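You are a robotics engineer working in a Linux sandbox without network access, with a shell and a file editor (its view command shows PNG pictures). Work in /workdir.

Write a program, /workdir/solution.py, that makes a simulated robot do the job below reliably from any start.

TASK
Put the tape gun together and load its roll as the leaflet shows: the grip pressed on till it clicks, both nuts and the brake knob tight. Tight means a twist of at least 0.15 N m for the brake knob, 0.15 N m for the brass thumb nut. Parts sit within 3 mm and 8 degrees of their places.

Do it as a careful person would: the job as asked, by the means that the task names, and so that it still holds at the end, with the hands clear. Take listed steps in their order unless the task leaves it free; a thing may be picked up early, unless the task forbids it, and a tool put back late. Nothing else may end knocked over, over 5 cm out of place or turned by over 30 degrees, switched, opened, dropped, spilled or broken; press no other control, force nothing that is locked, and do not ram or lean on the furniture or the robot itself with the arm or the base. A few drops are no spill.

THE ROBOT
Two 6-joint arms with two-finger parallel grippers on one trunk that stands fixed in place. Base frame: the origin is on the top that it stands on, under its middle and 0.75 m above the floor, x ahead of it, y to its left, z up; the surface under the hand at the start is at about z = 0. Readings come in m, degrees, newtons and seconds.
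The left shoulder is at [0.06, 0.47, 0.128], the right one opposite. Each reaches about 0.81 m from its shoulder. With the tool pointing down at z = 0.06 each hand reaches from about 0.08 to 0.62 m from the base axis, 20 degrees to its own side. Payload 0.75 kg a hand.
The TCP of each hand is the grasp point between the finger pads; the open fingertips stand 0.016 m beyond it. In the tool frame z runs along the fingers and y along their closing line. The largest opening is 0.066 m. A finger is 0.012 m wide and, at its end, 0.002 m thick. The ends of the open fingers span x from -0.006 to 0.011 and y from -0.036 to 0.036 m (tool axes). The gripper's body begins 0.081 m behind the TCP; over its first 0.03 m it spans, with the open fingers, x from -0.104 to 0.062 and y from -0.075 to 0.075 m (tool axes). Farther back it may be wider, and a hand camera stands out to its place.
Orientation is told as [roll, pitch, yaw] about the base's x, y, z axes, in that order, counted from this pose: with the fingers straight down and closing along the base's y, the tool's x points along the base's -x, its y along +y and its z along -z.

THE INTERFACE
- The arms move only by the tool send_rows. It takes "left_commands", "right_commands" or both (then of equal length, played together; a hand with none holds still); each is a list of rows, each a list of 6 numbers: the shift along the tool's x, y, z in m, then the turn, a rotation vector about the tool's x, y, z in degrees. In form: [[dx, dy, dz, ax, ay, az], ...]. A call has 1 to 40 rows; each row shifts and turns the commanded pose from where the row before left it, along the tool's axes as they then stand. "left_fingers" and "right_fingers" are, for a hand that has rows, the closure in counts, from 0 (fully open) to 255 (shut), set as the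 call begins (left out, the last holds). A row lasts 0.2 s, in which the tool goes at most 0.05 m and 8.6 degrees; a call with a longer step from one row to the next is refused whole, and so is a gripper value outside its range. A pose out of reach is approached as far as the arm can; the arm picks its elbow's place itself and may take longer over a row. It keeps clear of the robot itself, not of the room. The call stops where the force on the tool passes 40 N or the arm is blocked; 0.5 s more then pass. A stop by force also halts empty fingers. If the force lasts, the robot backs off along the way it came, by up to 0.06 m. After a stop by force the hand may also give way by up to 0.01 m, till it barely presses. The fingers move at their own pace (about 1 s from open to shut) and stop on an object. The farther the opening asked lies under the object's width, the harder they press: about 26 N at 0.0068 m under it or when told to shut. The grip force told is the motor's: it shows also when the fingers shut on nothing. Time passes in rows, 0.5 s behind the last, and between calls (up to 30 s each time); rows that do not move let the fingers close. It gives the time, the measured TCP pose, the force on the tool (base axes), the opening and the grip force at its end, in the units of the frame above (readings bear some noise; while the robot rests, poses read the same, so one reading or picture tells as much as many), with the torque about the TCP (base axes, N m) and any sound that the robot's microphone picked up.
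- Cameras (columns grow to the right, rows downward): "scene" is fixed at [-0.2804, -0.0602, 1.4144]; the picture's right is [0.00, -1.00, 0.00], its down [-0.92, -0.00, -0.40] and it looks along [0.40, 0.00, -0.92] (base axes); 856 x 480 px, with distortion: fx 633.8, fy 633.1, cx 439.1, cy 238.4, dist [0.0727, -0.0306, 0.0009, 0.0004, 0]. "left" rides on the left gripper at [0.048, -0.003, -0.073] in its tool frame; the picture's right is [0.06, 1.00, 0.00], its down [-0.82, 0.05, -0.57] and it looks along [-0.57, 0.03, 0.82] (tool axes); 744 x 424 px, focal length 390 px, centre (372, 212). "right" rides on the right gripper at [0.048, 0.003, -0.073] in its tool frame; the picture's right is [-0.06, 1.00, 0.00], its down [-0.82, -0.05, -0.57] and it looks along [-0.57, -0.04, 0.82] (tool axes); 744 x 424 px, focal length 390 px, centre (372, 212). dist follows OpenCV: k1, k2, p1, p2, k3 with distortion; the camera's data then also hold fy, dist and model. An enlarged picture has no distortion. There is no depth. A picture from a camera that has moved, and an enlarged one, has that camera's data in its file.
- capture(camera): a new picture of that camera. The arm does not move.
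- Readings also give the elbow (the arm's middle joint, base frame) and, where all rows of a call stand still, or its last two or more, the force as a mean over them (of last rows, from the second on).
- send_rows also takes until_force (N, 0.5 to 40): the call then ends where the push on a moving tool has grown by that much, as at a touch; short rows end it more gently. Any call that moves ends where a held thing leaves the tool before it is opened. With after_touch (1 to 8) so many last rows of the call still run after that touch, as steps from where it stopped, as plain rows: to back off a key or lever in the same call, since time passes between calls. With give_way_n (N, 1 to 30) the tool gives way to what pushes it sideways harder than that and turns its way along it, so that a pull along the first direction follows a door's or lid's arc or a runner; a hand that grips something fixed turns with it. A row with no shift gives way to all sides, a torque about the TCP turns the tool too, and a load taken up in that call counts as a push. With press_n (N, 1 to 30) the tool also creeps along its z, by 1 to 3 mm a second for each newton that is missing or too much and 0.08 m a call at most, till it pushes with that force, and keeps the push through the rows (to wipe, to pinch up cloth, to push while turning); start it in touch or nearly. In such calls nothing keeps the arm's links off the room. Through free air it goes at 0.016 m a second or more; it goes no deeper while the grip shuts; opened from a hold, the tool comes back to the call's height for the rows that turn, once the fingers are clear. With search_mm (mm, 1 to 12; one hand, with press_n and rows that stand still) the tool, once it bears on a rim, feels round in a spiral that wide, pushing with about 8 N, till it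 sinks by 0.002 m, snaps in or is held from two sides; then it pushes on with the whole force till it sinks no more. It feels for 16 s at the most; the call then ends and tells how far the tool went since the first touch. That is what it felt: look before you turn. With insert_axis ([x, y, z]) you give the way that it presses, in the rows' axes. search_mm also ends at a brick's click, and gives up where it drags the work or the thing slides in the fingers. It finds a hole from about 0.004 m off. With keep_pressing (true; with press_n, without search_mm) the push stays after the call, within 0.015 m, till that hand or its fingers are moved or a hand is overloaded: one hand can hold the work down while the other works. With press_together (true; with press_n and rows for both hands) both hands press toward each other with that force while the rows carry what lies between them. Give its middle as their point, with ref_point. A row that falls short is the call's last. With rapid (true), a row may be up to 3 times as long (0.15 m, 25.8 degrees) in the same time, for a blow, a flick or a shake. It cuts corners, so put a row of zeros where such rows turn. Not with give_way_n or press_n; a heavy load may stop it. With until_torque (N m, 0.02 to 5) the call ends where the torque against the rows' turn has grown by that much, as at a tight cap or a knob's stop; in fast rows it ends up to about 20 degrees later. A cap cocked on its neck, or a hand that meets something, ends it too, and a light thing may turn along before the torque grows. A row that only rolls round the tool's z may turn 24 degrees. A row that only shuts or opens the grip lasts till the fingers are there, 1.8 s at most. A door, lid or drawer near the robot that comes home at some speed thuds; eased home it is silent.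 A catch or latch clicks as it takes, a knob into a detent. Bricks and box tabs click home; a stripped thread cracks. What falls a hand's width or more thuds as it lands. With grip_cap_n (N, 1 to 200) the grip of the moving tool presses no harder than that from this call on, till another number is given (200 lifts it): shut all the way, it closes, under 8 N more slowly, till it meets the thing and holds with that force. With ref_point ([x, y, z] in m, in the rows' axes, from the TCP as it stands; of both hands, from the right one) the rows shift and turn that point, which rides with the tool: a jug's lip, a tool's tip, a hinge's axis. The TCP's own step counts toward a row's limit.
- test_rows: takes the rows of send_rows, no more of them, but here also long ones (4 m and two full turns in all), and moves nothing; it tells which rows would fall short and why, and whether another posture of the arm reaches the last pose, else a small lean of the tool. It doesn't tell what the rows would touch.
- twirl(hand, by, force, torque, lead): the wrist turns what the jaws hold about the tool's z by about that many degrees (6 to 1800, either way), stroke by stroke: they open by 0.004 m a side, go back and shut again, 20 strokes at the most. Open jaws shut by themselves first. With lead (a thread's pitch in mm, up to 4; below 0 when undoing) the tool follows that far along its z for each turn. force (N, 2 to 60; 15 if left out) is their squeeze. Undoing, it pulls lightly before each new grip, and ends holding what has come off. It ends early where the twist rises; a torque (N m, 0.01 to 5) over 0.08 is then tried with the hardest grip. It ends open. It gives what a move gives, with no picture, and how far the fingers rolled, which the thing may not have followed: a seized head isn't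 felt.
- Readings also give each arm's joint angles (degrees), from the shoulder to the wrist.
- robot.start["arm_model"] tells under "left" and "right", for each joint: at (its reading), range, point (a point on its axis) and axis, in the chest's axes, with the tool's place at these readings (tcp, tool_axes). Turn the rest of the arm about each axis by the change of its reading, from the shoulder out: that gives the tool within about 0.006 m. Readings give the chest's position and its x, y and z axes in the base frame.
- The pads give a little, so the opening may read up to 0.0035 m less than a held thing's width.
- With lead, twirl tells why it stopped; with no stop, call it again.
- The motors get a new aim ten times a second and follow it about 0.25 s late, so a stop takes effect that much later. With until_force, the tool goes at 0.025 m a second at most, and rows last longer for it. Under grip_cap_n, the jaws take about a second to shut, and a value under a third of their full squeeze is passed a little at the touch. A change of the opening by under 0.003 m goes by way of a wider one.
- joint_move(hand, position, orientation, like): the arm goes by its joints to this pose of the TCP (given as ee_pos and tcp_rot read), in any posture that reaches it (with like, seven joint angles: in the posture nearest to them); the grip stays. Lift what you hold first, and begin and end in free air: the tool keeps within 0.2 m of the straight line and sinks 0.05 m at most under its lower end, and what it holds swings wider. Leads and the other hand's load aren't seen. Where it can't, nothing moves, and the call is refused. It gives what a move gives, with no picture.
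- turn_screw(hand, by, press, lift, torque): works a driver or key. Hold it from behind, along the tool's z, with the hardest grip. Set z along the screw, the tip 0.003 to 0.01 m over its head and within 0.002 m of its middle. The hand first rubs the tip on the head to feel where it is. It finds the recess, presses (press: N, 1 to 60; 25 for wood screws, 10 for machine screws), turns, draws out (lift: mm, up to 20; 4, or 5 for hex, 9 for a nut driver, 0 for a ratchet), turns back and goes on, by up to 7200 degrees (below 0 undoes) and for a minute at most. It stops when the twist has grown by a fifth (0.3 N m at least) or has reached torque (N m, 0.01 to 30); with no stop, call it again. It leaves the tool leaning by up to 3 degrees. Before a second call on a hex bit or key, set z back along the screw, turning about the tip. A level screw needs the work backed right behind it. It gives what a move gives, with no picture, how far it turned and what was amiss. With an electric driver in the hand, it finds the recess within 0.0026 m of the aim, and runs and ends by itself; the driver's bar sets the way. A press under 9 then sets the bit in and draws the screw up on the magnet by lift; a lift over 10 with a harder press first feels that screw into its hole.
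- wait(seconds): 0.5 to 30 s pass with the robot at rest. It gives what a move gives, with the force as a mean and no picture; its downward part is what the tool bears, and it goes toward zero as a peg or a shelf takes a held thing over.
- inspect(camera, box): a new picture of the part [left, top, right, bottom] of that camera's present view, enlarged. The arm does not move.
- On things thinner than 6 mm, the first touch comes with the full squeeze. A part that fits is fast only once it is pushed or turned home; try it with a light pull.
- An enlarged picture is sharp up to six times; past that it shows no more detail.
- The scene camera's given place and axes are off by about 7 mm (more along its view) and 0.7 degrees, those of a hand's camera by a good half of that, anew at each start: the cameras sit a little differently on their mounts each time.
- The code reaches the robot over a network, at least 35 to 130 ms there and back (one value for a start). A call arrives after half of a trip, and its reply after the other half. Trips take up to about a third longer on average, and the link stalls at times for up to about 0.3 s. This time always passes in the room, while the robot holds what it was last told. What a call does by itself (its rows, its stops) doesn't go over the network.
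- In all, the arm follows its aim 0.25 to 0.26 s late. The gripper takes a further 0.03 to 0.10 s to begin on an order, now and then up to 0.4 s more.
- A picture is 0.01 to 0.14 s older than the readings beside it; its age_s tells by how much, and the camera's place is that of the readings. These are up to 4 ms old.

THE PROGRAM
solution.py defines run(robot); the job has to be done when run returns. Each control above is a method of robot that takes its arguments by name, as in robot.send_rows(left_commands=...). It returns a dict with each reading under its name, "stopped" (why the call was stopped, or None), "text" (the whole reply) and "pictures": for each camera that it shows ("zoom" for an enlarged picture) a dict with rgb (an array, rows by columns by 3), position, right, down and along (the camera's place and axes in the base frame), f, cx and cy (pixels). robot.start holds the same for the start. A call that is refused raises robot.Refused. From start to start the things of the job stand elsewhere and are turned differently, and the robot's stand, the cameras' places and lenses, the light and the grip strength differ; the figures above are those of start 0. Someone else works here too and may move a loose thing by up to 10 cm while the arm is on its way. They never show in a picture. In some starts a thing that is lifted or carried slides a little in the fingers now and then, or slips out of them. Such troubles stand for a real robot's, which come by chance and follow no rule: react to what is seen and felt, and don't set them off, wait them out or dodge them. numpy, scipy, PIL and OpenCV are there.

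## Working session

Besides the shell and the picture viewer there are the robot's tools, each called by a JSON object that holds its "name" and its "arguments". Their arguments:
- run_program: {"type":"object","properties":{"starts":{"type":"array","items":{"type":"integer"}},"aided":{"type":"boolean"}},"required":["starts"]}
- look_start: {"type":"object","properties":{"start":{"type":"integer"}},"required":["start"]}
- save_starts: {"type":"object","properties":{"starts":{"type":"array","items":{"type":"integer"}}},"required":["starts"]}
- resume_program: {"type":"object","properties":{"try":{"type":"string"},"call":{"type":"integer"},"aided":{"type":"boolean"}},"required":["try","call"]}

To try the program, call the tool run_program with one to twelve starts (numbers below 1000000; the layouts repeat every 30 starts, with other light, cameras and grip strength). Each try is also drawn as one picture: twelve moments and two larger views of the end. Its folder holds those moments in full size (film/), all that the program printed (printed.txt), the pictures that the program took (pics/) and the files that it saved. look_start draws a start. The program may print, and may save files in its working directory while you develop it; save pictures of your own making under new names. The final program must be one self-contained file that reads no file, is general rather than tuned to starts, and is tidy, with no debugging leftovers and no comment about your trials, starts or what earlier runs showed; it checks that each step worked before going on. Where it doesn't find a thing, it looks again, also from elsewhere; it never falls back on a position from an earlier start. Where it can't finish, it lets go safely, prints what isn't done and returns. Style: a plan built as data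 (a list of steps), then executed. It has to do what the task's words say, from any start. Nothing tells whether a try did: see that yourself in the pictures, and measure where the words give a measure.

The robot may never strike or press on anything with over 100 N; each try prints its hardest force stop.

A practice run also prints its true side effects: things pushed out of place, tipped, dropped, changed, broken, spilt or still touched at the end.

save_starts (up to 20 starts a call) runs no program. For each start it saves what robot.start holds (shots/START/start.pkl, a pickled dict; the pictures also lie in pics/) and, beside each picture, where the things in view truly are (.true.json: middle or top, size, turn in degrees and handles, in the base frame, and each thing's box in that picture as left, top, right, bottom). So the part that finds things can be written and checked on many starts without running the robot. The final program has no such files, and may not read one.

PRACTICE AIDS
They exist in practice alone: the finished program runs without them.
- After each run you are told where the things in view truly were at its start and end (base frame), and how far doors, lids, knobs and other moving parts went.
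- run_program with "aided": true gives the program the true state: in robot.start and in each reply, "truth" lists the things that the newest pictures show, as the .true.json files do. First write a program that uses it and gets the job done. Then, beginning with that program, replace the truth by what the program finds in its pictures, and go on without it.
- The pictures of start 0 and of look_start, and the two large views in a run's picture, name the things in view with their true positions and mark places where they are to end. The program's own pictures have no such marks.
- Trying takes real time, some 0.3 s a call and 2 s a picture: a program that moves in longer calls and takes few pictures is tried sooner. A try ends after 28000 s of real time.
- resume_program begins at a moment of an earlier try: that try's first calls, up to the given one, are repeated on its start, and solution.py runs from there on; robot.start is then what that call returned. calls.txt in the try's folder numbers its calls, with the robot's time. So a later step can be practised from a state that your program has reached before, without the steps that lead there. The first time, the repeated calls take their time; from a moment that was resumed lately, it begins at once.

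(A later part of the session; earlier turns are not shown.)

```bash
cd /workdir; cat dev/src/c_world.py
```

```text
# ------------------------------------------------------------------ sight

BENCH_END = 0.48       # beyond this stand the leaflet, with its drawings of the parts, and boxes
BOARD_TOP = 0.008      # the parts are laid out on grey boards; the bench is yellow
TILTS = [motion([0, 0, 0, x, y, 0]) for x, y in [(0, 0), *circle(12 * DEG, corners=6)]]


class View:
    """A picture of a hand's camera with the readings that go with it."""

    def __init__(self, hand, picture, opening):
        self.hand, self.opening = hand, opening
        self.image = picture["rgb"].astype(np.float32)
        self.image *= 80 / max(np.percentile(self.image[::4, ::4].mean(2), 75), 10)
        self.focus, self.centre = picture["f"], np.array([picture["cx"], picture["cy"]])
        u, _, v = np.linalg.svd(np.c_[picture["right"], picture["down"], picture["along"]])
        self.read_camera = pose(u @ v, picture["position"])
        self.fingers = [Finger(side, opening) for side in (-1, 1)]
        self.slopes = {}

    def pixels(self, points):
        return points[..., :2] / np.maximum(points[..., 2:], 1e-3) * self.focus + self.centre

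    def holds(self, pixels, border=4):
        height, width = self.image.shape[:2]
        u, v = pixels[..., 0], pixels[..., 1]
        return (u > border) & (u < width - border) & (v > border) & (v < height - border)

    def project(self, relative, rows):
        """Edge samples in the camera's axes, their pixels and their outward normals in the picture."""
        points = moved(relative, rows[:, :3])
        pixels = self.pixels(points)
        along = self.pixels(points + 0.1 * MM * rows[:, 3:6] @ relative[:3, :3].T) - pixels
        along /= np.linalg.norm(along, axis=1, keepdims=True) + 1e-12
        return points, pixels, np.c_[-along[:, 1], along[:, 0]]

    def colours(self, pixels, image=None):
        return cv2.remap(self.image if image is None else image, (pixels - 0.5).astype(np.float32), None,
                         cv2.INTER_LINEAR, borderMode=cv2.BORDER_REPLICATE)

    def painted(self, back, paint, spots):
        """At which of these spots a shape with this paint may stand."""
        ring = np.c_[circle(paint.radius, corners=6), np.full(6, paint.z)] * MM
        pixels = self.pixels(moved(back, spots[:, None] + ring))
        matching = [(paint.matches(self.colours(some)) & self.holds(some)).sum(1) >= 3
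                    for some in np.array_split(pixels, len(pixels) // 20000 + 1) if len(some)]
        return np.concatenate(matching + [np.zeros(0, bool)])

    def support(self, relative, rows, shifts, blur):
        """How well the edges agree with the picture at each of these shifts in the camera's axes."""
        if blur not in self.slopes:
            soft = cv2.GaussianBlur(self.image, None, blur)
            self.slopes[blur] = [cv2.Sobel(soft, cv2.CV_32F, 1 - k, k) * blur / 3 for k in (0, 1)]
        points, _, normals = self.project(relative, rows)
        pixels = self.pixels(points.astype(np.float32) + shifts[:, None].astype(np.float32))
        sideways, downward = (self.colours(pixels, slope) for slope in self.slopes[blur])
        inward = -sideways * normals[:, :1] - downward * normals[:, 1:]
        along = np.square(sideways * normals[:, 1:] - downward * normals[:, :1]).sum(2)
        tinted, across = (inward * rows[:, 6:9]).sum(2), np.square(inward).sum(2)
        signed = np.where(rows[:, 6:9].any(1), np.clip(tinted * np.abs(tinted) * 2, -across, across), across)
        evidence = (signed - along) / (across + along + 30) * self.holds(pixels)
        return evidence @ rows[:, 9] / (rows[:, 9].sum() + 5)

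    def find_edges(self, pixels, normals, tints, reach):
        """How far along each normal the likeliest edge lies; nan where there is none."""
        if not len(pixels):
            return np.zeros(0)
        coils = (tints == STEEL).all(1, keepdims=True)
        reach = max(reach, 5) if coils.any() else reach
        steps = np.arange(-reach - 2, reach + 2.01, 0.5)
        profile = 0
        for aside in (-1.2, 0, 1.2):
            grid = pixels[:, None] + aside * normals[:, None, ::-1] * (-1, 1) + steps[:, None] * normals[:, None]
            profile = profile + self.colours(grid) / 3
        change = (profile[:, :-4] + profile[:, 1:-3] - profile[:, 3:-1] - profile[:, 4:]) / 3
        strength = np.where(tints.any(1)[:, None] & ~coils, np.einsum("nsc,nc->ns", change, tints),
                            np.linalg.norm(change, axis=2))
        before, here, after, steps = strength[:, :-2], strength[:, 1:-1], strength[:, 2:], steps[3:-3]
        peaks = (here >= before) & (here > after) & (here > np.where(coils, 6.5, 3))
        nearness = np.exp(-0.5 * (steps / (0.8 * reach)) ** 2)
        score = peaks * np.where(coils, np.exp(steps), np.sqrt(np.abs(here)) * nearness)
        best = np.arange(len(pixels)), score.argmax(1)
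        finer = 0.25 * (before - after)[best] / np.minimum((before - 2 * here + after)[best], -1e-6)
        return np.where(score[best] > 0, steps[best[1]] + finer, np.nan)


@dataclass
class Fit:
    """The filter's state after a picture, and for each thing how many edges are in sight and how many agree."""
    mean: np.ndarray
    spread: np.ndarray
    visible: dict
    agreeing: dict

    def shows(self, name, share, least=15):
        return self.agreeing[name] >= max(share * self.visible[name], least)

    def share(self):
        return sum(self.agreeing.values()) / max(sum(self.visible.values()), 1)

    def merit(self):
        return self.share() * sum(self.agreeing.values())


def sigmas(across, up, tilt, turn):
    """Standard deviations of a pose, from mm and degrees."""
    return np.array([across * MM, across * MM, up * MM, tilt * DEG, tilt * DEG, turn * DEG])


def resting(name):
    """How little is known of a thing that has just been spotted. The frame lies on the bench; the
    spring is too small to tell its distance by, so it is taken to stand on what lies round it."""
    if name == "frame":
        return sigmas(30, 0.05, 0.03, 5)
    return sigmas(8, 0.8 if part_of(name) == "spring" else 6, 0.5, 8 if shape_of(name).period else 0.01)


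class World:
    """Where things are, and how the arms and cameras differ from their readings."""

    def __init__(self):
        self.mean, self.spread = np.zeros(0), np.zeros((0, 0))
        self.slots, self.things, self.read_tool, self.given_mount = {}, {}, {}, {}

    def unknown(self, name, deviations):
        """Starts these entries of the state afresh."""
        if name not in self.slots:
            self.slots[name] = np.arange(len(deviations)) + len(self.mean)
            self.mean = np.pad(self.mean, (0, len(deviations)))
            self.spread = np.pad(self.spread, (0, len(deviations)))
        slot = self.slots[name]
        self.mean[slot] = self.spread[slot, :] = self.spread[:, slot] = 0
        self.loosen(name, deviations)

    def loosen(self, name, deviations):
        self.spread[self.slots[name], self.slots[name]] += np.square(deviations)

    def add_arm(self, hand, read_tool, view):
        self.read_tool[hand] = read_tool
        self.given_mount[hand] = inverse(read_tool) @ view.read_camera
        self.unknown((hand, "joints"), np.array([1.5, 1.5, 1.5, 3.5, 3, 3, 1.5]) * DEG)
        self.unknown((hand, "mount"), sigmas(4, 6, 0.5, 0.5))
        self.unknown((hand, "shake"), sigmas(0.15, 0.2, 0.04, 0.04))

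    def put(self, name, parent, base, deviations):
        """A thing is now at 'base' in its parent: a hand, another thing or, with None, the room."""
        self.things[name] = parent, base
        self.unknown(name, deviations)

    def parent(self, name):
        return self.things[name][0]

    def joint_errors(self, hand, q, mean):
        errors = mean[self.slots[hand, "joints"]]
        return errors[:6] + np.array([0, errors[6] * np.sin(q[1]), 0, 0, 0, 0])

    def tool(self, hand, mean=None):
        mean = self.mean if mean is None else mean
        q = joints_for(hand, self.read_tool[hand])
        true = forward(hand, q + self.joint_errors(hand, q, mean))
        return true @ inverse(forward(hand, q)) @ self.read_tool[hand] @ motion(mean[self.slots[hand, "shake"]])

    def reading_for(self, hand, tool):
        """What the readings say when the tool truly has this pose."""
        q = joints_for(hand, tool)
        return forward(hand, q - self.joint_errors(hand, q, self.mean))

    def mount(self, hand, mean):
        return self.given_mount[hand] @ motion(mean[self.slots[hand, "mount"]])

    def camera(self, hand, mean=None):
        mean = self.mean if mean is None else mean
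        return self.tool(hand, mean) @ self.mount(hand, mean)

    def local(self, name, mean=None):
        return self.things[name][1] @ motion((self.mean if mean is None else mean)[self.slots[name]])

    def place(self, name, mean=None):
        if name is None:
            return np.eye(4)
        if name in HANDS:
            return self.tool(name, mean)
        return self.place(self.parent(name), mean) @ self.local(name, mean)

    def attend(self, view):
        """Takes over the arm's readings from a picture."""
        self.read_tool[view.hand] = view.read_camera @ inverse(self.given_mount[view.hand])
        self.unknown((view.hand, "shake"), sigmas(0.15, 0.2, 0.04, 0.04))
        self.loosen((view.hand, "joints"), np.full(7, 0.01 * DEG))

    def behind_fingers(self, view, points, mean):
        """Which points, in the camera's axes, the fingers hide."""
        mount = self.mount(view.hand, mean)
        solids = [planes for finger in view.fingers for planes in (finger.planes, finger.root)]
        return blocked(solids, mount[:3, 3], moved(mount, points), 0.8 * MM, 0.8 * MM)

    def visible_edges(self, view, name, mean):
        camera = self.camera(view.hand, mean)
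        relative = inverse(camera) @ self.place(name, mean)
        if name in HANDS:
            rows = np.vstack([finger.rows for finger in view.fingers])
            return rows[view.holds(view.project(relative, rows)[1])]
        rows = shape_of(name).edges(inverse(relative)[:3, 3])
        points = moved(relative, rows[:, :3])
        seen = view.holds(view.pixels(points)) & ~self.behind_fingers(view, points, mean)
        for other in self.things:
            back = inverse(self.place(other, mean)) @ camera
            wider, higher = (-0.5 * MM, -0.3 * MM) if other == name else (1.0 * MM, -0.4 * MM)
            seen[seen] = ~blocked(shape_of(other).solids, back[:3, 3], moved(back, points[seen]), wider, higher)
        return rows[seen]

    def sensitivities(self, hand, names, mean):
        """How each thing moves before the camera (shift, turn) with each entry of the state."""
        def relatives(state):
            back = inverse(self.camera(hand, state))
            return [back @ self.place(name, state) for name in names]

        blocks = {(hand, "joints"), (hand, "mount"), (hand, "shake")}
        for name in names:
            while name in self.things:
                blocks.add(name)
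                name = self.parent(name)
        undo = [inverse(matrix) for matrix in relatives(mean)]
        result = np.zeros((len(names), 6, len(mean)))
        for entry in np.concatenate([self.slots[block] for block in blocks]):
            state = mean.copy()
            state[entry] += 1e-5
            for k, matrix in enumerate(relatives(state)):
                step = matrix @ undo[k]
                result[k, :, entry] = np.r_[step[:3, 3], step[2, 1], step[0, 2], step[1, 0]] / 1e-5
        return result

    def fit(self, view, names, reach=6, start=None):
        """Moves the state till the outlines of these things (a hand's name: its fingers) lie on the edges."""
        root = np.linalg.cholesky(self.spread + 1e-14 * np.eye(len(self.mean)))
        mean = self.mean.copy() if start is None else start.copy()
        for reach in [*np.geomspace(reach, 2.5, round(2 * np.log(reach))), 2.5]:
            targets, slopes = [], self.sensitivities(view.hand, names, mean) @ root
            back = inverse(self.camera(view.hand, mean))
            for name in names:
                rows = self.visible_edges(view, name, mean)
                _, pixels, normals = view.project(back @ self.place(name, mean), rows)
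                found = view.find_edges(pixels, normals, rows[:, 6:9], max(reach, 3.5 * rows[:, 10].any()))
                targets.append((rows, normals, (pixels * normals).sum(1) + found))
            for _ in range(3):
                white = np.linalg.solve(root, mean - self.mean)
                matrix, pull, misses = np.eye(len(mean)), white.copy(), []
                back = inverse(self.camera(view.hand, mean))
                for name, slope, (rows, normals, goal) in zip(names, slopes, targets):
                    points = moved(back @ self.place(name, mean), rows[:, :3])
                    miss = np.nan_to_num((view.pixels(points) * normals).sum(1) - goal, nan=1e3)
                    slack = rows[:, 10] * view.focus / points[:, 2]
                    misses.append(np.abs(miss) - slack)
                    push = np.c_[normals, -(normals * points[:, :2]).sum(1) / points[:, 2]] * view.focus / points[:, 2:]
                    push = np.c_[push, np.cross(points, push)]
                    weight = rows[:, 9] * np.isfinite(goal) / (1 + (miss / np.hypot(max(0.7, reach / 4), slack)) ** 2)
                    matrix += slope.T @ (push.T @ (push * weight[:, None])) @ slope
                    pull += slope.T @ (push.T @ (weight * miss))
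                mean = mean - root @ np.linalg.solve(matrix, pull)
        visible = {name: rows[:, 9].sum() for name, (rows, _, _) in zip(names, targets)}
        agreeing = {name: rows[miss < 1.2, 9].sum() for name, miss, (rows, _, _) in zip(names, misses, targets)}
        return Fit(mean, root @ np.linalg.solve(matrix, root.T), visible, agreeing)

    def accept(self, view, fit, share):
        """Takes in a fit, without those things that disagree with it. Returns the names of all that show."""
        while True:
            shown = [name for name in fit.visible if fit.shows(name, share)]
            kept = [name for name in fit.visible if name in shown or fit.shows(name, 0.8, 5)]
            if not shown:
                return shown
            if len(kept) == len(fit.visible):
                self.mean, self.spread = fit.mean, fit.spread
                return shown
            fit = self.fit(view, kept, 3, fit.mean)

    def track(self, view, names, reach=6, share=0.5):
        """Looks for these things where they are expected."""
        return self.accept(view, self.fit(view, names, reach), share)

    def follow(self, view, names, slide):
        """Tracks these things; if they agree badly, the first may have slid by about these deviations."""
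        fit = self.fit(view, names, 8)
        if fit.share() < 0.8 and sum(fit.visible.values()) >= 15:
            self.loosen(names[0], slide)
            steps = np.eye(len(self.mean))[self.slots[names[0]]] * slide[:, None]
            starts = [self.mean] + [self.mean + sign * step for step in steps if step.any() for sign in (1, -1, -2)]
            other = max((self.fit(view, names, 10, start) for start in starts), key=Fit.merit)
            fit = other if other.merit() > 1.2 * fit.merit() and other.share() > 0.7 else fit
        return self.accept(view, fit, 0.5) if fit.share() > 0.55 else []

    def find(self, view, names, anchor, span, turn):
        """Seeks the first of these things, by the look of one that is fixed to it, within span and turn."""
        link = inverse(self.place(anchor)) @ self.place(names[0])
        fits = [self.fit(view, names, 10, self.state_with(names[0], levelled(place @ link)))
                for place in self.candidates(view, anchor, levelled(self.place(anchor)), span, turn)]
        fits = [fit for fit in fits if fit.share() > 0.6 and fit.shows(anchor, 0.6)]
        return self.accept(view, max(fits, key=Fit.merit), 0.5) if fits else []

    def supposing(self, view, names, name, place, propped=False):
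        """The fit of a loose thing that lies about there under one of its names, and the world that results."""
        trial = copy.deepcopy(self)
        trial.things = {other: entry for other, entry in trial.things.items() if other not in names}
        base = at_height(place, self.ground(view, place)) if part_of(name) == "spring" else place
        trial.put(name, None, base, resting(name) + propped * sigmas(0, 4, 8, 0))
        fit = trial.fit(view, [name], 12 if propped else 8, trial.state_with(name, place))
        trial.mean, trial.spread = fit.mean, fit.spread
        return fit, trial

    def discover(self, view, names, around, span, turn=np.pi, disturbed=False):
        """Looks afresh, near a place, for a loose thing with one of these names. Returns the one that fits best."""
        best = 0, None, self
        for name in names:
            known = [around] if name in self.things and span < 0.05 else []
            places = self.candidates(view, name, levelled(around), span, turn) + known
            guesses = [(place, False) for place in places]
            if disturbed and name in BROAD:
                guesses += [(place @ tilt, True) for place in known or places[:2] for tilt in TILTS]
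            for place, propped in guesses:
                if not (propped and best[0] > 0.86):
                    fit, trial = self.supposing(view, names, name, place, propped)
                    worth = fit.share() - 0.06 * propped
                    if fit.shows(name, 0.7, 26) and worth > best[0] + 0.02 and not trial.taken(view, name):
                        best = worth, name, trial
        vars(self).update(vars(best[2]))
        return best[1]

    def ground(self, view, place):
        """The height of what a small thing stands on, told by the colour round it."""
        points = moved(inverse(self.camera(view.hand)) @ place, np.c_[circle(12 * MM, corners=24), np.zeros(24)])
        red, _, blue = np.median(view.colours(view.pixels(points)[None])[0], axis=0)
        return 0.0 if blue < 0.5 * red else BOARD_TOP

    def taken(self, view, name):
        """Whether a part's top is seen just where that of another is known to be."""
        back = inverse(self.camera(view.hand))
        tops = {other: (back @ self.place(other) @ shift(z=shape_of(other).height))[:3, 3] for other in self.things}
        ray = tops.pop(name)
        return any(np.linalg.norm(np.cross(ray, top)) < 8 * MM * np.linalg.norm(ray)
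                   for other, top in tops.items() if other != "frame")

    def coiled(self, view):
        """Whether the spring shows on the axle. It has no outline against the disc, but its top coil glitters."""
        back = inverse(self.camera(view.hand)) @ self.place("frame")
        ring = np.vstack([np.c_[circle(radius), np.full(48, SPRING_SEAT + 11)] for radius in (5, 5.7, 6.4)]) * MM
        ring = moved(back, ring[~blocked(shape_of("frame").solids, inverse(back)[:3, 3], ring, 1 * MM, 2 * MM)])
        pixels = view.pixels(ring)
        pixels = pixels[view.holds(pixels) & ~self.behind_fingers(view, ring, self.mean)]
        grey = view.colours(pixels[None])[0].mean(1) if len(pixels) > 40 else np.ones(1)
        return grey.std() > 0.29 * grey.mean()

    def state_with(self, name, place):
        """The state in which this thing has that place in the room."""
        parent, base = self.things[name]
        change = inverse(self.place(parent) @ base) @ place
        state = self.mean.copy()
        state[self.slots[name]] = np.r_[change[:3, 3], rotation_vector(change)]
        return state

    def candidates(self, view, name, around, span, turn, most=4):
        """The places that best match the picture, within span and turn of an upright place."""
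        shape = shape_of(name)
        grain = np.clip(shape.radius / 12, 1 * MM, 4 * MM)
        back = inverse(self.camera(view.hand))
        blur = max(0.7, round(0.7 * grain * view.focus / np.linalg.norm((back @ around)[:3, 3]), 1))
        line = np.arange(-span, span + grain / 2, grain)
        spots = around[:3, 3] + np.stack(np.meshgrid(line, line, [0]), -1).reshape(-1, 3)
        spots = spots[spots[:, 0] < BENCH_END]
        spots = spots[view.painted(back, shape.paint, spots)]
        reach = min(turn, shape.period / 2)
        turns = np.linspace(-reach, reach, 2 * int(np.ceil(reach * shape.radius / (2.2 * grain))) + 1)
        tiles = np.round((spots[:, :2] - around[:2, 3]) / 0.05) @ (1, 100)
        found = []
        for tile in np.unique(tiles):
            some = spots[tiles == tile]
            for angle in turns + heading(around):
                guess = upright(some.mean(0), angle)
                rows = shape.edges(inverse(back @ guess)[:3, 3])
                rows = rows[::len(rows) // 90 + 1]
                rows = rows[~blocked(shape.solids, inverse(back @ guess)[:3, 3], rows[:, :3], -0.5 * MM, -0.3 * MM)]
                scores = view.support(back @ guess, rows, (some - guess[:3, 3]) @ back[:3, :3].T, blur)
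                found.append((scores.max(), upright(some[scores.argmax()], angle)))
        best = []
        for score, place in sorted(found, key=lambda entry: -entry[0]):
            if score > 0.12 and all(np.linalg.norm((place - other)[:2]) > 0.4 or distance(place, other) > 3 * grain
                                    for other in best) and len(best) < most:
                best.append(place)
        return best
```

```bash
cd /workdir; cat dev/lg.sh; R=034_start10; dev/lg.sh $R 170 270 170 | head -150
```

```text
#!/bin/bash
# lg.sh run from to [width]
awk -v a=$2 -v b=$3 '$1>=a && $1<=b' /workdir/runs/$1/log.txt | sed -E 's/ [0-9]+s / /; s/tiltxy //; s/est-true/e-t/; s/tilt est/tl/' | cut -c1-${4:-150}
170 fingers 44.0 -> 43.7 0.0
171 approach miss [-0.7 -0.4 -5.3] turn [-0.9 0.3 0.1] push 0.6 aside [0.4 0.4] w 43.7 F [0.3 0.4 2.]
174 sink miss [-0.3 -0.7 -4.8] turn [-0.1 0.2 0.1] push -0.1 aside [-0.2 -0.1] w 43.7 F [-0.9 0.8 1.9]
175 track right fits 1 knob 0.99/69
175 knob in None [199.8 -199.6 8.3] [0.2 -0.4] yaw -148.1 e-t [-5.2 -0.6 0.3] tl 0.4 true 0 yaw -88.0
179 settle miss [-0.2 -0.3 0.4] turn [0.2 -0. -0.1] push -5.0 aside [1.3 1.7] w 43.7 F [0.7 2.6 -0.9]
180 fingers 0.0 -> 32.8 33.0
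181 lift 25 z 62.8 push -14.1
182 track right fits 1 knob 0.93/66
182 knob in right [-0.3 -0. 18.8] [-1.1 0.2] yaw 90.4 e-t [-5.8 -0.4 0.8] tl 1.3 true 1 yaw -88.0
183 lift 61 z 132.2 push -15.8
184 DROP knob [245.9 -26. 140.1]
185 ! send_rows None [heard: thud]
186 PRINT knob: dropped
189 fingers 12.0 -> 12.0 0.0
190 lift 40 z 200.6 push -4.6
191 fingers 66.0 -> 65.8 0.2
193 travel right [184.5 -13.6 170.9] yaw -0 floor 120 miss [0.3 0.2 1.7]
194 track right fits 1 frame 0.97/246
194 frame in None [265.3 41. -0.] [0. -0.] yaw -73.2 e-t [-3.8 -1.4 -0.] tl 0.0 true 0 yaw -73.0
195 travel right [214.5 -17.8 182.4] yaw -0 floor 120 miss [1.4 1.3 6.5]
196 discover right knob on its side True 0.89/41 [314.9 -120. 4.6] e-t [63.9 -95. 0.6] tl 0.1 true 0 yaw -34.0
197 travel right [264. -116.1 123.3] yaw -0 floor 120 miss [1.3 0.1 13.8]
198 discover right knob on its side True 0.79/33 [316.2 -128. -1.] e-t [65.2 -103. -5.] tl 0.1 true 0 yaw -34.0
199 travel right [285.2 -78.5 125.] yaw -50 floor 101 miss [1.1 2.5 5.2]
200 discover right knob on its side True 0.93/38 [316.9 -121.3 -1.2] e-t [65.9 -96.3 -5.2] tl 0.3 true 0 yaw -34.0
201 travel right [318.7 -126.6 87.7] yaw -72 floor 101 miss [-0.6 1.6 5.8]
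202 discover right knob on its side True 0.74/32 [320. -126.2 -3.8] e-t [69. -101.2 -7.8] tl 0.5 true 0 yaw -34.0
203 approach miss [0.5 -1.5 -4.9] turn [-0.2 0.3 -0.2] push -0.9 aside [-0.1 0.2] w 65.8 F [0. 0.4 1.6]
204 track right fits 1 knob on its side 0.76/34, right 1.00/80
204 knob on its side in None [320. -126. -3.5] [-0.3 1.2] yaw 106.2 e-t [69. -101. -7.5] tl 1.3 true 0 yaw -34.0
205 fingers 46.5 -> 46.8 0.0
206 approach miss [-0.9 0. -1.] turn [-0.4 -0. 0.3] push -1.7 aside [-0.1 1.2] w 46.8 F [0. -0.5 0.5]
209 sink miss [0.7 0. -4.7] turn [0.2 0.2 0.3] push -1.0 aside [0.4 0.9] w 46.8 F [0.7 0.2 1.]
210 track right fits 1 knob on its side 0.94/33
210 knob on its side in None [320.1 -126.4 -4.5] [-0.3 1.3] yaw 106.6 e-t [69.1 -101.4 -8.5] tl 1.3 true 0 yaw -34.0
216 settle miss [-0.1 0.7 0.5] turn [0.5 -0. 0.2] push -9.3 aside [1.4 3.6] w 46.8 F [0.7 -0.6 -0.1]
217 fingers 0.0 -> 33.5 32.7
218 lift 25 z 47.4 push -25.4
219 track right fits 20 knob on its side 0.75/48
219 knob on its side in right [5.3 0.2 27.] [4.6 -0.2] yaw -179.0 e-t [68.4 -102.5 6.7] tl 6.5 true 7 yaw -34.0
220 lift 49 z 96.8 push -25.3
221 travel right [87.5 -200. 51.4] yaw 1 floor 96 miss [0.5 1.3 -2.1]
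222 approach miss [-0.3 0.4 0.] turn [-0.1 0.1 -0.1] push 2.1 aside [0.2 1.7] w 33.5 F [0.6 0.3 0.5]
226 sink miss [-0.9 -0.3 3.] turn [-0.1 0.2 -0.2] push 1.1 aside [-1.6 0.7] w 33.5 F [0.3 -0.1 1.4]
228 fingers 43.5 -> 43.7 0.0
229 lift 41 z 77.2 push -11.4
230 fingers 66.0 -> 65.5 0.1
232 travel right [72.5 -199.7 84.9] yaw -180 floor 60 miss [0.2 0.5 1.4]
233 discover right knob on its side True 0.78/70 [93.2 -200.7 -10.8] e-t [-51.8 -256.7 -10.8] tl 0.3 true 0 yaw -10.0
234 approach miss [-1.3 4. 0.3] turn [0.5 0.3 -0.5] push -1.7 aside [-1.1 4.5] w 65.5 F [0.8 -1.9 0.8]
235 track right fits 1 knob on its side 0.62/54, right 1.00/80
235 knob on its side in None [92.9 -201. -8.9] [0.1 -0.1] yaw 168.0 e-t [-52.1 -257. -8.9] tl 0.1 true 0 yaw -10.0
236 fingers 46.5 -> 46.5 0.1
237 approach miss [-0.6 0.5 -0.9] turn [0.2 0.2 -0.3] push -1.3 aside [-2. 4.9] w 46.5 F [0. -2. 1.]
241 sink miss [0.8 -1.2 -3.6] turn [-0.2 -0. -0.1] push 0.2 aside [1.3 -1.3] w 46.5 F [-0.2 0.5 2.7]
242 track right fits 1 knob on its side 0.56/45
242 knob on its side in None [92.7 -201.3 -10.1] [0.4 -0.2] yaw 167.9 e-t [-52.3 -257.3 -10.1] tl 0.4 true 0 yaw -10.0
249 settle miss [-0.2 0.5 -1.2] turn [0.2 0.2 0.1] push 5.6 aside [-0.1 4.3] w 46.3 F [-2.3 -12. 21.8]
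250 fingers 0.0 -> 34.1 33.4
251 lift 25 z 51.3 push -10.7
252 PRINT knob: the knob has slipped in the fingers
255 lift 41 z 106.0 push -11.8
257 travel right [220. -360. 240.] yaw -0 floor 96 miss [-0.3 -0.2 7.5]
259 travel left [180.8 -23.4 166.6] yaw -0 floor 120 miss [-1.4 -2.3 6.6]
260 find FAILED
261 travel left [159. 24.4 217.9] yaw -35 floor 100 miss [-2.3 4. 22.9]
262 find FAILED
263 travel left [130.3 -47.1 209.5] yaw 20 floor 100 miss [-2.1 -1.4 11.]
264 find FAILED
264 PRINT knob: the frame is nowhere to be seen
264 PRINT knob FAILED [(0, [0.145, 0.056, 0.008])]
268 travel left [180.8 -23.4 166.6] yaw -0 floor 101 miss [1.7 -1.2 7.2]
269 find FAILED
270 travel left [159. 24.4 217.9] yaw -35 floor 100 miss [-2.8 5.2 20.8]
```

```bash
cd /workdir; cat dev/src/d_arm.py; cat dev/x/drop.py
```

```text
# ----------------------------------------------------------------- motion

SAG = 0.024            # how far under its aim the tool may stay on the way up
STILL = [0.0] * 6
GIVE = np.array([0, 4, 2.5, 0, 0, 0]) * 1e-3           # how the joints yield to a light push, in radians for a N m
SHAKE = np.array([0.25, 0, -0.5, 0.6, 0.7, 0]) * DEG   # joint swings that just overcome the friction


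class Arm:
    """Moves one soft arm. Goals are true poses of the tool; 'aim' is what the motors are told."""

    def __init__(self, robot, world, hand, arms, sounds):
        self.robot, self.world, self.hand, self.arms, self.sounds = robot, world, hand, arms, sounds
        self.take(robot.start)
        self.lose_aim()
        world.add_arm(hand, self.read, View(hand, robot.start["pictures"][hand], self.opening))

    def take(self, reply):
        rotation = Rotation.from_euler("xyz", reply[f"{self.hand}_tcp_rot"], degrees=True).as_matrix()
        self.read = self.world.read_tool[self.hand] = pose(rotation, reply[f"{self.hand}_ee_pos"]) @ DOWN
        self.opening, self.reply = reply[f"{self.hand}_gripper_width"], reply

    def listen(self, reply):
        for line in reply.get("text", "").splitlines():
            if line.startswith("heard"):
                self.sounds += re.findall(r"\w+", line)
        return reply

    def lose_aim(self):
        self.aim, self.aim_known, self.unpressed = self.read, False, None

    def tool(self):
        return self.world.tool(self.hand)

    def view(self):
        picture = self.listen(self.robot.capture(camera=self.hand))["pictures"][self.hand]
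        self.last_view = View(self.hand, picture, self.opening)
        self.world.attend(self.last_view)
        return self.last_view

    def send(self, rows, opening=None, **options):
        """Plays rows and returns why they were stopped, if so; a stop leaves both arms aiming at where they are."""
        if opening is not None:
            options[f"{self.hand}_fingers"] = int(np.clip(round(255 * (1 - opening / FULL_OPENING)), 0, 255))
        reply = self.listen(self.robot.send_rows(**{f"{self.hand}_commands": rows}, **options))
        for arm in self.arms.values():
            arm.take(reply)
            if reply["stopped"] or (arm is self and "press_n" in options):
                arm.lose_aim()
        return reply["stopped"]

    def play(self, aims, stride=0.04, rest=1, opening=None):
        """Leads the aim through these poses."""
        rows = []
        for aim in aims:
            start, step = self.aim, inverse(self.aim) @ aim
            length, angle = np.linalg.norm(step[:3, 3]), np.linalg.norm(rotation_vector(step))
            count = int(max(length / stride, angle / (8 * DEG))) + 1
            for share in np.arange(1, count + 1) / count:
                following = between(start, aim, share)
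                step, self.aim = inverse(self.aim) @ following, following
                rows.append(np.r_[step[:3, 3], rotation_vector(step) / DEG].tolist())
        rows += [STILL] * rest
        for first in range(0, len(rows), 40):
            if self.send(rows[first:first + 40], opening):
                raise Trouble(f"the {self.hand} arm was stopped: {self.reply['stopped']}")

    def set_fingers(self, opening):
        self.send([STILL], opening)

    def reachable(self, aim):
        """The pose, lowered as far as the arm needs to get there."""
        for drop in np.arange(0, 0.1, 0.003):
            if within_reach(self.hand, shift(z=-drop) @ aim, elbow=22):
                return shift(z=-drop) @ aim
        raise Trouble(f"a place is out of the {self.hand} arm's reach")

    def travel(self, goal, floor, opening=None):
        """Goes up to the floor's height if under it, across, and down to the goal."""
        if self.tool()[2, 3] < floor - 4 * MM and distance(self.tool(), goal) > 5 * MM:
            self.lift(floor - self.tool()[2, 3], stride=0.03)
        start, end = self.aim, self.reachable(self.world.reading_for(self.hand, goal))
        first, last = joints_for(self.hand, start), joints_for(self.hand, end)
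        count = int(max(distance(start, end) / 0.035, np.abs(last - first).max() / (7 * DEG))) + 1
        way = []
        for share in np.linspace(0, 1, count + 1):
            aim = pose(forward(self.hand, first + share * (last - first))[:3, :3], between(start, end, share)[:3, 3])
            way.append(self.reachable(at_height(aim, max(aim[2, 3], floor + SAG))))
        self.play(way + [end], stride=0.045, rest=2, opening=opening)
        if not self.aim_known:
            angles = Rotation.from_matrix((end @ DOWN)[:3, :3]).as_euler("xyz", degrees=True)
            self.take(self.robot.joint_move(hand=self.hand, position=end[:3, 3].tolist(), orientation=angles.tolist(),
                                            like=self.reply[f"{self.hand}_joint angles"]))
            self.aim_known = True

    def miss(self, goal):
        """The shift and the turn, in the room's axes, that the tool lacks."""
        wanted = self.world.reading_for(self.hand, goal)
        return wanted[:3, 3] - self.read[:3, 3], rotation_vector(wanted @ inverse(self.read))

    def steered(self, goal, rise, gain=0.8):
        """The aim, raised by so much and corrected for what the tool lacks sideways and in its turn."""
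        offset, turn = self.miss(goal)
        wanted = self.world.reading_for(self.hand, goal)
        aside = self.aim[:2, 3] + gain * offset[:2] - wanted[:2, 3]
        aside *= min(1, 9 * MM / (np.linalg.norm(aside) + 1e-9))
        turn *= gain * (np.abs(turn) > 0.3 * DEG)
        spin = rotation_vector(motion([0, 0, 0, *turn]) @ self.aim @ inverse(wanted))
        spin *= min(1, 4 * DEG / (np.linalg.norm(spin) + 1e-9))
        rotation = (motion([0, 0, 0, *spin]) @ wanted)[:3, :3]
        return self.reachable(pose(rotation, [*wanted[:2, 3] + aside, self.aim[2, 3] + rise]))

    def approach(self, goal, stride=0.02):
        """A short straight move that allows for how the tool has been trailing its aim."""
        self.play([self.steered(goal, self.miss(goal)[0][2], gain=1)], stride)

    def settle(self, goal, across=0.6 * MM, up=1.5 * MM, tries=8):
        """Creeps onto the goal."""
        for attempt in range(tries):
            offset, turn = self.miss(goal)
            if np.linalg.norm(offset[:2]) < across and abs(offset[2]) < up and np.linalg.norm(turn) < 0.8 * DEG:
                return
            if offset[2] < -up and self.bearing():
                return
            stuck = attempt > 0 and abs(offset[2]) > up
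            aim = self.steered(goal, 0.6 * offset[2] + stuck * np.sign(offset[2]) * 1.5 * MM)
            self.shake(aim) if attempt else self.play([aim])

    def shake(self, aim):
        """Ends on this aim after a fading shake, which frees the joints from their friction."""
        joints, swings = joints_for(self.hand, aim), (1, -1, 0.75, -0.75, 0.5, -0.5, 0.25)
        self.play([forward(self.hand, joints + swing * SHAKE) for swing in swings] + [aim])

    def push(self):
        """How far the aim lies under the tool; each mm beyond the first few presses with about 0.4 N."""
        return self.read[2, 3] - self.aim[2, 3]

    def relax(self):
        """Takes back what the aim strains up or down against the joints' friction, lest a turn lets it loose."""
        strain = self.push() - np.clip(self.push(), -14 * MM, -4 * MM)
        if abs(strain) > 2 * MM:
            self.play([shift(z=strain) @ self.aim])

    def support(self):
        """The force with which something holds the tool up."""
        return self.reply[f"{self.hand}_ft_force"][2]

    def bearing(self):
        return self.support() > 6 or self.push() > 14 * MM

    def sink(self, goal, enough, step):
        """Goes down the goal's vertical till it is only so high above it or is held up; returns that height."""
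        while True:
            height = -self.miss(goal)[0][2]
            if height <= enough or self.bearing():
                return height
            self.play([self.steered(goal, -min(step, max(height - enough, 2 * MM)), gain=0.7)], stride=6 * MM)

    def bear_down(self, force):
        """Presses so hard on what the fingertips touch: straight down, so that it is not pushed aside."""
        joints = joints_for(self.hand, self.aim)
        heights = [(forward(self.hand, joints + step) @ shift(z=TIP_Z))[2, 3] for step in 1e-4 * np.eye(7, 6)]
        levers = (np.array(heights[:6]) - heights[6]) / 1e-4
        self.unpressed = self.aim
        for _ in range(2):
            joints = joints - max(0, force - self.support()) * levers * GIVE
            self.play([forward(self.hand, joints)], stride=5 * MM)

    def ease_off(self):
        """Takes back that push, if any, and reads the arm at rest."""
        if self.unpressed is not None:
            self.play([self.unpressed], stride=5 * MM)
            self.unpressed = None
        self.send([STILL] * 2)

    def wrist(self):
        return joints_for(self.hand, self.aim)[5]

    def roll(self, angle, stride=23 * DEG, **options):
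        """Turns the tool about its own axis, clockwise from above, and returns how far it got."""
        count, before, aim = int(abs(angle) / stride) + 1, joints_for(self.hand, self.read)[5], self.aim
        stopped = self.send([[0, 0, 0, 0, 0, angle / count / DEG]] * count + [STILL] * 2, **options)
        if not stopped:
            self.aim = aim @ about_z(angle)
            return angle
        if "torque" not in stopped:
            raise Trouble(f"the {self.hand} arm was stopped: {stopped}")
        angle = joints_for(self.hand, self.read)[5] - before
        self.play([aim @ about_z(angle)])
        return angle

    def twist(self):
        """The torque that resists a clockwise turn."""
        return self.reply[f"{self.hand}_wrist_torque"][2]

    def lift(self, height, stride=0.012):
        """Goes straight up by at least so much."""
        top = self.read[2, 3] + height
        for _ in range(3):
            self.play([self.reachable(at_height(self.aim, max(top + SAG, self.aim[2, 3] + top - self.read[2, 3])))],
                      stride)
            if self.read[2, 3] > top - 2 * MM:
                return



GROUPS = [['grip', 'guide roller', 'wiper'], ['side bar', 'knob', 'press roller'], ['washer', 'hub', 'roll', 'disc']]
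DROPS = {}
def custom(job):
    global TRIES
    TRIES = 4
    key = int(round(job.arms['right'].reply['right_ee_pos'][0] * 1e3)) if False else None
    pos = np.array(SPY.start['right_ee_pos']); key = min(KEYS, key=lambda k: np.linalg.norm(np.array(k[0]) - pos)); group = GROUPS[key[1]]
    rng = np.random.default_rng(key[2])
    send = Arm.send
    def dropping(self, rows, opening=None, **options):
        held = job.held_by(self.hand)
        if held and DROPS.get(held[0], 0) > 0 and len(rows) >= 8 and np.abs(np.array(rows)[:, :2]).sum() > 0.06:
            DROPS[held[0]] -= 1
            send(self, rows[:int(rng.uniform(0.2, 0.8) * (len(rows) - 2))] + [STILL], opening, **options)
            note('DROP', held[0], self.tool()[:3, 3] / MM)
            send(self, [STILL], self.opening + 10 * MM); send(self, [STILL], 0)
            for arm in self.arms.values(): arm.lose_aim()
            raise Trouble('dropped')
        return send(self, rows, opening, **options)
    Arm.send = dropping
    for hand in HANDS: job.calibrate(hand); job.survey(hand)
    for name in group:
        DROPS[name] = 2; dump(job, name[:2]); note('STEP', name)
        ok = carry_out(job, Step(name, Job.fit, name), (Trouble, SPY.Refused)); DROPS[name] = 0
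        print(name, 'OK' if ok else 'FAILED', [(t.get('tilt'), t['centre']) for t in SPY.truth or [] if t['name'] in TRUE and TRUE[t['name']][0] == name])
        if not ok:
            try: job.recover()
            except Trouble as t: print(t)
```

```bash
cd /workdir; python3 dev/ov.py 034_start10 0.6 196 198 200 202; cat dev/src/b_shapes.py | sed -n 1,323p
```

```text
4
# ----------------------------------------------------------------- shapes

# How the colour steps at an outline, inside less outside; ANY takes every step.
ANY = (0, 0, 0)
BLUE = (-0.7, -0.1, 0.7)
RED = (0.4, -0.9, 0.15)
GREEN = (-0.4, 0.8, -0.4)
PALE = (0.2, 0.5, 0.85)
DARK = (-0.58, -0.58, -0.58)
BLACK = (-0.7, -0.7, -0.1)
STEEL = (-0.7, 0, 0.7)     # coils are full of edges: of these, the outermost one counts
DAYLIGHT = (-0.1, 0.1)
BRASS = (0.25, -1.0)


def circle(radius, x=0.0, y=0.0, corners=48):
    angles = np.arange(corners) * 2 * np.pi / corners
    return np.c_[x + radius * np.cos(angles), y + radius * np.sin(angles)]


def hull(*outlines):
    points = np.vstack(outlines)
    return points[ConvexHull(points).vertices]


def rectangle(x0, y0, x1, y1, rounding=0.0):
    if not rounding:
        return np.array([[x0, y0], [x1, y0], [x1, y1], [x0, y1]], float)
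    return hull(*[circle(rounding, x, y, 16)
                  for x, y in rectangle(x0 + rounding, y0 + rounding, x1 - rounding, y1 - rounding)])


def planes_round(points):
    """The faces of the convex body round these points, as rows of normal and offset."""
    return np.unique(ConvexHull(points).equations.round(6), axis=0)


def edge_rows(points, tangents, tint, weight, rough=0.0):
    """Edge samples: place, direction (with the inside on its left), colour step, weight and roughness."""
    rows = np.empty((len(points), 11))
    rows[:, :3], rows[:, 3:6], rows[:, 6:9], rows[:, 9], rows[:, 10] = points, tangents, tint, weight, rough
    return rows


def walk_round(corners, step):
    """Evenly spaced points on a closed outline, and its direction at each."""
    sides = np.roll(corners, -1, 0) - corners
    lengths = np.linalg.norm(sides, axis=1)
    ends = np.cumsum(lengths)
    count = max(12, round(ends[-1] / step))
    along = (np.arange(count) + 0.5) * ends[-1] / count
    side = np.searchsorted(ends, along)
    tangents = sides[side] / lengths[side, None]
    return corners[side] + sides[side] - tangents * (ends[side] - along)[:, None], tangents


class Rim:
    """A level outline that shows from everywhere above, as that of a bore."""
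    planes = None

    def __init__(self, outline, z, tint=DARK, step=1.5, weight=1.0, rough=0.0):
        self.corners, self.top, self.tint, self.weight = outline * MM, z * MM, tint, weight
        self.step, self.rough = step * MM, rough * MM
        self.xy, tangents = walk_round(self.corners, self.step)
        self.normals = tangents[:, ::-1] * (1, -1)

    def level_edge(self, chosen, z, tint, weight, outward=0.0):
        normals = self.normals[chosen]
        points = np.c_[self.xy[chosen] + normals * np.reshape(outward, (-1, 1)), np.broadcast_to(z, len(normals))]
        return edge_rows(points, np.c_[-normals[:, 1], normals[:, 0], np.zeros(len(normals))], tint, weight, self.rough)

    def edges(self, eye):
        return self.level_edge(slice(None), self.top, self.tint, self.weight)


class Well(Rim):
    """The mouth of an open bore: from afar it is dark where one looks through it to the ground."""

    def edges(self, eye):
        ground = self.xy + (self.xy - eye[:2]) * self.top / (eye[2] - self.top)
        through = np.hypot(*ground.T) < np.hypot(*self.xy.T) + 1.2 * MM
        return self.level_edge(through & (eye[2] > 0.155), self.top, self.tint, self.weight)


class Prism(Rim):
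    """An upright body whose edges may be rounded (soft). The weights tell how far its near
    top edge (crease), near bottom edge (foot), far top edge and flanks are trusted."""

    def __init__(self, outline, bottom, top, tint=ANY, step=3.0, soft=0.0, crease=0.0, foot=1.0, far=1.0,
                 flank=1.0, rough=0.0):
        super().__init__(outline, top, tint, step, rough=rough)
        sides = np.roll(self.corners, -1, 0) - self.corners
        self.side_normals = sides[:, ::-1] * (1, -1) / np.linalg.norm(sides, axis=1, keepdims=True)
        self.bottom, self.soft = bottom * MM, soft * MM
        self.crease, self.foot, self.far, self.flank = crease, foot, far, flank
        every = 3 if len(self.corners) >= 48 else 1
        wide, narrow = self.corners[::every], (self.corners - self.soft * self.side_normals)[::every]
        layers = zip((narrow, wide, wide, narrow),
                     (self.bottom, self.bottom + self.soft, self.top - self.soft, self.top))
        self.planes = planes_round(np.vstack([np.c_[ring, np.full(len(ring), z)] for ring, z in layers]))

    def points(self):
        return np.vstack([np.c_[self.xy, np.full(len(self.xy), z)] for z in (self.bottom, self.top)])

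    def edges(self, eye):
        ahead = ((eye[:2] - self.xy) * self.normals).sum(1) + self.soft
        near = ahead > 0
        rows = [self.level_edge(near, self.top, ANY, self.crease)]
        for chosen, z, weight in (~near, self.top - self.soft, self.far), (near, self.bottom + self.soft, self.foot):
            slope = np.arctan2(-ahead[chosen], eye[2] - z)
            rows.append(self.level_edge(chosen, z + self.soft * np.sin(slope), self.tint, weight,
                                        self.soft * (np.cos(slope) - 1)))
        facing = ((eye[:2] - self.corners) * self.side_normals).sum(1) > 0
        heights = np.arange(self.bottom + self.soft + self.step, self.top - self.soft - self.step / 2, self.step)
        for corner in np.flatnonzero(facing != np.roll(facing, 1)):
            points = np.c_[np.tile(self.corners[corner], (len(heights), 1)), heights]
            rows.append(edge_rows(points, (0, 0, -1 if facing[corner] else 1), self.tint, self.flank, self.rough))
        return np.vstack(rows)


class Barrel:
    """A cylinder that lies along x with its axis at height z. Only its outline is trusted."""

    def __init__(self, radius, x0, x1, z, tint=ANY, step=2.0, rough=0.0):
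        self.corners = np.vstack([np.c_[np.full(24, x), circle(radius, 0, z, 24)] for x in (x0, x1)]) * MM
        self.planes, self.tint, self.step, self.rough = planes_round(self.corners), tint, step * MM, rough * MM

    def points(self):
        return self.corners

    def edges(self, eye):
        rays = self.corners - eye
        ahead = rays.mean(0)
        right = np.cross(ahead, (1, 0, 0))
        picture = rays @ np.c_[right, np.cross(right, ahead)] / (rays @ ahead)[:, None]
        outline = self.corners[ConvexHull(picture).vertices]
        return edge_rows(*walk_round(outline, self.step), self.tint, 1, self.rough)


class Finger:
    """One finger (side +1 or -1) in the tool's frame, with the block it grows from."""

    def __init__(self, side, opening):
        def place(points):
            return (np.array(points, float) * MM + (0, opening / 2, 0)) * (1, side, 1)

        near, far, outer = (8.4, 0, 16), (-1.65, 0, 16), (8.4, 1.65, 16)
        far_root, outer_root = (-22.9, 5.85, -44), (20.3, 28.2, -44)
        self.planes = planes_round(place([near, far, outer, (-1.65, 1.65, 16), far_root, outer_root,
                                          (20.3, 5.85, -44), (-22.9, 28.2, -44)]))
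        self.root = planes_round(place([(x, y, z) for x in (-23, 23) for y in (5, 50) for z in (-68, -40)]))
        rows = []
        for a, b, shares in ((outer_root, outer, np.linspace(0.35, 0.96, 16)), (near, far, np.linspace(0.2, 0.8, 8)),
                             (far, far_root, np.linspace(0.04, 0.9, 16))):
            a, b = place([a, b])
            rows.append(edge_rows(a + np.outer(shares, b - a), side * (b - a) / np.linalg.norm(b - a), BLACK, 1))
        self.rows = np.vstack(rows)


@dataclass
class Paint:
    """The colour on a ring round a shape's origin: log red and log blue over green, and log brightness."""
    radius: float
    z: float
    hue: tuple
    brightness: float

    def matches(self, colours):
        logs = np.log(colours + 3)
        hue = np.stack([logs[..., 0] - logs[..., 1], logs[..., 2] - logs[..., 1]], -1) - DAYLIGHT
        wanted = np.array(self.hue)
        strength = np.clip(hue @ wanted / (wanted @ wanted + 1e-9), 0.25, 1.5)
        return ((np.linalg.norm(hue - strength[..., None] * wanted, axis=-1) < 0.17 + 0.15 * np.linalg.norm(wanted))
                & (np.abs(logs.mean(-1) - np.log(80) - self.brightness) < 0.75))


class Shape:
    """The period is the turn, in degrees, after which it looks the same; 0 for a round one."""

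    def __init__(self, paint, *pieces, period=0):
        self.paint, self.pieces, self.period = paint, pieces, period * DEG
        bodies = [piece for piece in pieces if piece.planes is not None]
        self.solids = [piece.planes for piece in bodies]
        self.points = np.vstack([piece.points() for piece in bodies])
        self.radius, self.height = np.hypot(*self.points.T[:2]).max(), self.points[:, 2].max()

    def edges(self, eye):
        rows = np.vstack([piece.edges(eye) for piece in self.pieces])
        return rows[rows[:, 9] > 0]


def blocked(solids, eye, points, wider, higher):
    """Which points lie behind one of the solids, these made wider and higher by so much."""
    hidden = np.zeros(len(points), bool)
    for planes in solids:
        level = np.abs(planes[:, 2]) > 0.99
        offsets = planes[:, 3] - np.where(level, higher, wider)
        at_point, at_eye = points @ planes[:, :3].T + offsets, planes[:, :3] @ eye + offsets
        share = at_point / np.where(at_point == at_eye, 1e-12, at_point - at_eye)
        enter = np.where(at_point > 0, np.where(at_eye < 0, share, 2), 0).max(1)
        leave = np.where((at_point <= 0) & (at_eye > 0), share, 1).min(1)
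        hidden |= enter < leave
    return hidden


def arm_of_bar(x, y):
    """Half of the side bar, without the edges that lie inside the other half."""
    piece = Prism(hull(circle(12), circle(12, x, y)), 0, 6, BLUE, step=2.5)
    along = piece.xy @ (x, y) / np.hypot(x, y) > 3.5 * MM
    piece.xy, piece.normals, piece.flank = piece.xy[along], piece.normals[along], 0
    return piece


# The frame has its origin under the axle and its x along the handle.
CORNER_POST, MIDDLE_POST, INNER_POST, SHORT_POST = (-5, -128), (40, -110), (75, -72), (-5, -98)
PLATE_TOP, SHOULDER_TOP, STUD_TOP, PIN_TOP, AXLE_TOP, HANDLE_TOP, PEG_TOP = 3.8, 57, 74.5, 64.8, 96, 16, 24.5
SPRING_SEAT = 70.8
PLATE = hull(circle(33.8), circle(13.9, *CORNER_POST), circle(20, *MIDDLE_POST), circle(13.9, *INNER_POST),
             [(105.2, -12), (83, 24.7), (105, 20)])
BAR_ENDS = [np.subtract(post, MIDDLE_POST) for post in (CORNER_POST, INNER_POST)]
KNOB_ANGLES = np.arange(72) * 5 * DEG
KNOB_OUTLINE = circle(1, corners=72) * (16.75 - 1.2 * np.cos(6 * KNOB_ANGLES))[:, None]


def post(place, radius, bottom, top):
    return Prism(circle(radius, *place), bottom, top, step=4, foot=0, far=0, flank=0.7)


SHAPES = {
    "frame": Shape(
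        Paint(20, PLATE_TOP, (-0.7, 0.55), -0.4),
        Prism(PLATE, 0.8, PLATE_TOP, BLUE, step=4, flank=0),
        Prism(rectangle(83.5, -11.9, 187.7, 21.9, 4), 0, HANDLE_TOP, BLACK, step=4, soft=4, foot=0, flank=0),
        post((0, 0), 3.9, PLATE_TOP, AXLE_TOP - 2), post(SHORT_POST, 4.9, PLATE_TOP, 31),
        *[post(place, 4.95, PLATE_TOP, SHOULDER_TOP) for place in (CORNER_POST, MIDDLE_POST, INNER_POST)],
        *[post(place, 2.9, SHOULDER_TOP - 1, STUD_TOP - 1) for place in (CORNER_POST, INNER_POST)],
        *[Prism(circle(3, x, 5), HANDLE_TOP, PEG_TOP - 3, step=1.5, foot=0, far=0) for x in (103, 168)], period=360),
    "grip": Shape(
        Paint(8, 16, (1.1, 0.05), -0.4),
        Prism(rectangle(-52.6, -17, 52.6, 17, 4.5), 0, 16, RED, soft=4.5, flank=0.5), period=180),
    "guide roller": Shape(
        Paint(7.3, 52, (0, 0), 0.35),
        Prism(circle(9.1), 0, 52, step=2, soft=0.4, crease=0.3, foot=0.5), Rim(circle(5.5), 51.7)),
    "press roller": Shape(
        Paint(11, 52, (-0.07, 0.11), -1.05),
        Prism(circle(16), 0, 52, DARK, step=2.5, crease=0.3, foot=0.5), Rim(circle(5.5), 52)),
    "wiper": Shape(
        Paint(5, 52, (0.2, -1.05), -0.1),
        Prism(rectangle(-8.3, -24.8, 8.3, 24.8), 0, 52.2, step=2.5, soft=0.3, crease=0.2, foot=0.7),
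        Prism(rectangle(-29.7, -21.8, -8, -19.5), 2.5, 49.8, foot=0.5, far=0.5, flank=0.5),
        Rim(circle(5.5, 0, -15), 52), Rim(circle(5.5, 0, 15), 52), period=360),
    "side bar": Shape(
        Paint(7.5, 6, (-0.95, 0.58), -0.7),
        *[arm_of_bar(*end) for end in BAR_ENDS],
        *[Rim(circle(3.5, *end), 6, ANY, weight=0.7) for end in [(0, 0)] + BAR_ENDS], period=360),
    "nut": Shape(
        Paint(8, 12.5, BRASS, -0.55),
        Prism(circle(12), 4.9, 12.3, step=2, crease=1, foot=0.5, rough=0.25),
        Prism(circle(7), 0, 4.9, foot=0, far=0, flank=0), Rim(circle(3.2), 13, ANY, step=1)),
    "washer": Shape(
        Paint(12, 4, (-0.8, -0.35), -0.4),
        Prism(circle(20), 0, 4, GREEN, step=2.5, flank=0), Rim(circle(4.3), 4, ANY, weight=0.5)),
    "hub": Shape(
        Paint(7.7, 53, (0.7, -0.65), -0.1),
        Prism(circle(45), 0, 3, RED, step=4, flank=0),
        Prism(circle(11), 3, 53, step=2, crease=0.7, foot=0, flank=0), Rim(circle(4.3), 53)),
    "roll": Shape(
        Paint(48, 48, (0.4, -0.57), -0.35),
        Prism(circle(55), 0, 48, step=5, crease=0.5, foot=0.5), Rim(circle(41), 48, PALE, step=4),
        Rim(circle(38), 48, ANY, step=4, weight=0.5)),
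    "disc": Shape(
        Paint(28, 3, (0, 0), 0.3),
        Prism(circle(43), 0, 3, PALE, step=4, flank=0),
        Prism(circle(12), 3, 10, step=2.5, foot=0, far=0.5, flank=0), Rim(circle(4.3), 10)),
    "spring": Shape(
        Paint(5.8, 11.5, (0, 0), 0.15),
        Prism(circle(6.7), 0.2, 11.8, STEEL, step=1, soft=1.1, flank=0.5, rough=0.2),
        Well(circle(4.9), 11.6, step=0.7, rough=0.45)),
    "knob": Shape(
        Paint(10, 16, (-0.08, 0.11), -1.0),
        Prism(KNOB_OUTLINE, 4.4, 15.6, BLACK, step=2, foot=0.5, flank=0),
        Prism(circle(8), 0, 4.4, foot=0, far=0, flank=0), Rim(circle(4.3), 16, step=1), period=60),
    # Parts that have fallen over; on its side, a part has its top toward x.
    "nut upside down": Shape(
        Paint(5, 13, BRASS, -0.55),
        Prism(circle(12), 0.7, 8.1, step=2, crease=1, foot=0.5, rough=0.25),
        Prism(circle(7), 8.1, 13, step=2, crease=1, foot=0, far=0.5, flank=0), Rim(circle(3.2), 13, ANY, step=1)),
    "nut on its side": Shape(
        Paint(2.5, 23, BRASS, -0.3),
        Barrel(12, -3.7, 3.7, 12, rough=0.25), Barrel(7, -8.6, -3.7, 12, step=1.2), period=360),
    "knob upside down": Shape(
        Paint(11, 12, (-0.08, 0.11), -1.0),
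        Prism(KNOB_OUTLINE[::-1, ::-1], 0.4, 11.6, BLACK, step=2, foot=0.5, flank=0),
        Prism(circle(8), 11.6, 16, step=2, crease=1, foot=0.5, far=0.5, flank=0), Rim(circle(4.3), 16, ANY, step=1),
        period=60),
    "knob on its side": Shape(
        Paint(4, 31, (-0.08, 0.11), -1.0),
        Barrel(16.9, -5.6, 5.6, 16, BLACK, rough=1), Barrel(8, -10, -5.6, 16, BLACK, step=1.2), period=360),
    "spring on its side": Shape(
        Paint(4, 12, (0, 0), 0.15), Barrel(6.1, -5.7, 5.7, 6.7, STEEL, step=1, rough=0.35), period=180),
    "guide roller on its side": Shape(Paint(4, 17, (0, 0), 0.35), Barrel(9.1, -26, 26, 9.1), period=180),
    "press roller on its side": Shape(
        Paint(8, 30, (-0.07, 0.11), -1.05), Barrel(16, -26, 26, 16, DARK, step=2.5), period=180),
}
FALLS = (" upside down", " on its side")
BROAD = ("grip", "side bar", "washer", "hub", "roll", "disc")     # these may end up propped on a peg or an edge


def kind_of(name):
    return re.sub("first |second ", "", name)


def shape_of(name):
    return SHAPES[kind_of(name)]


def part_of(name):
    return re.sub("|".join(FALLS), "", name)


def guises(name):
    """The names of a part as it stands, and as it may lie after a fall."""
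    return [name] + [name + fall for fall in FALLS if kind_of(name + fall) in SHAPES]
```

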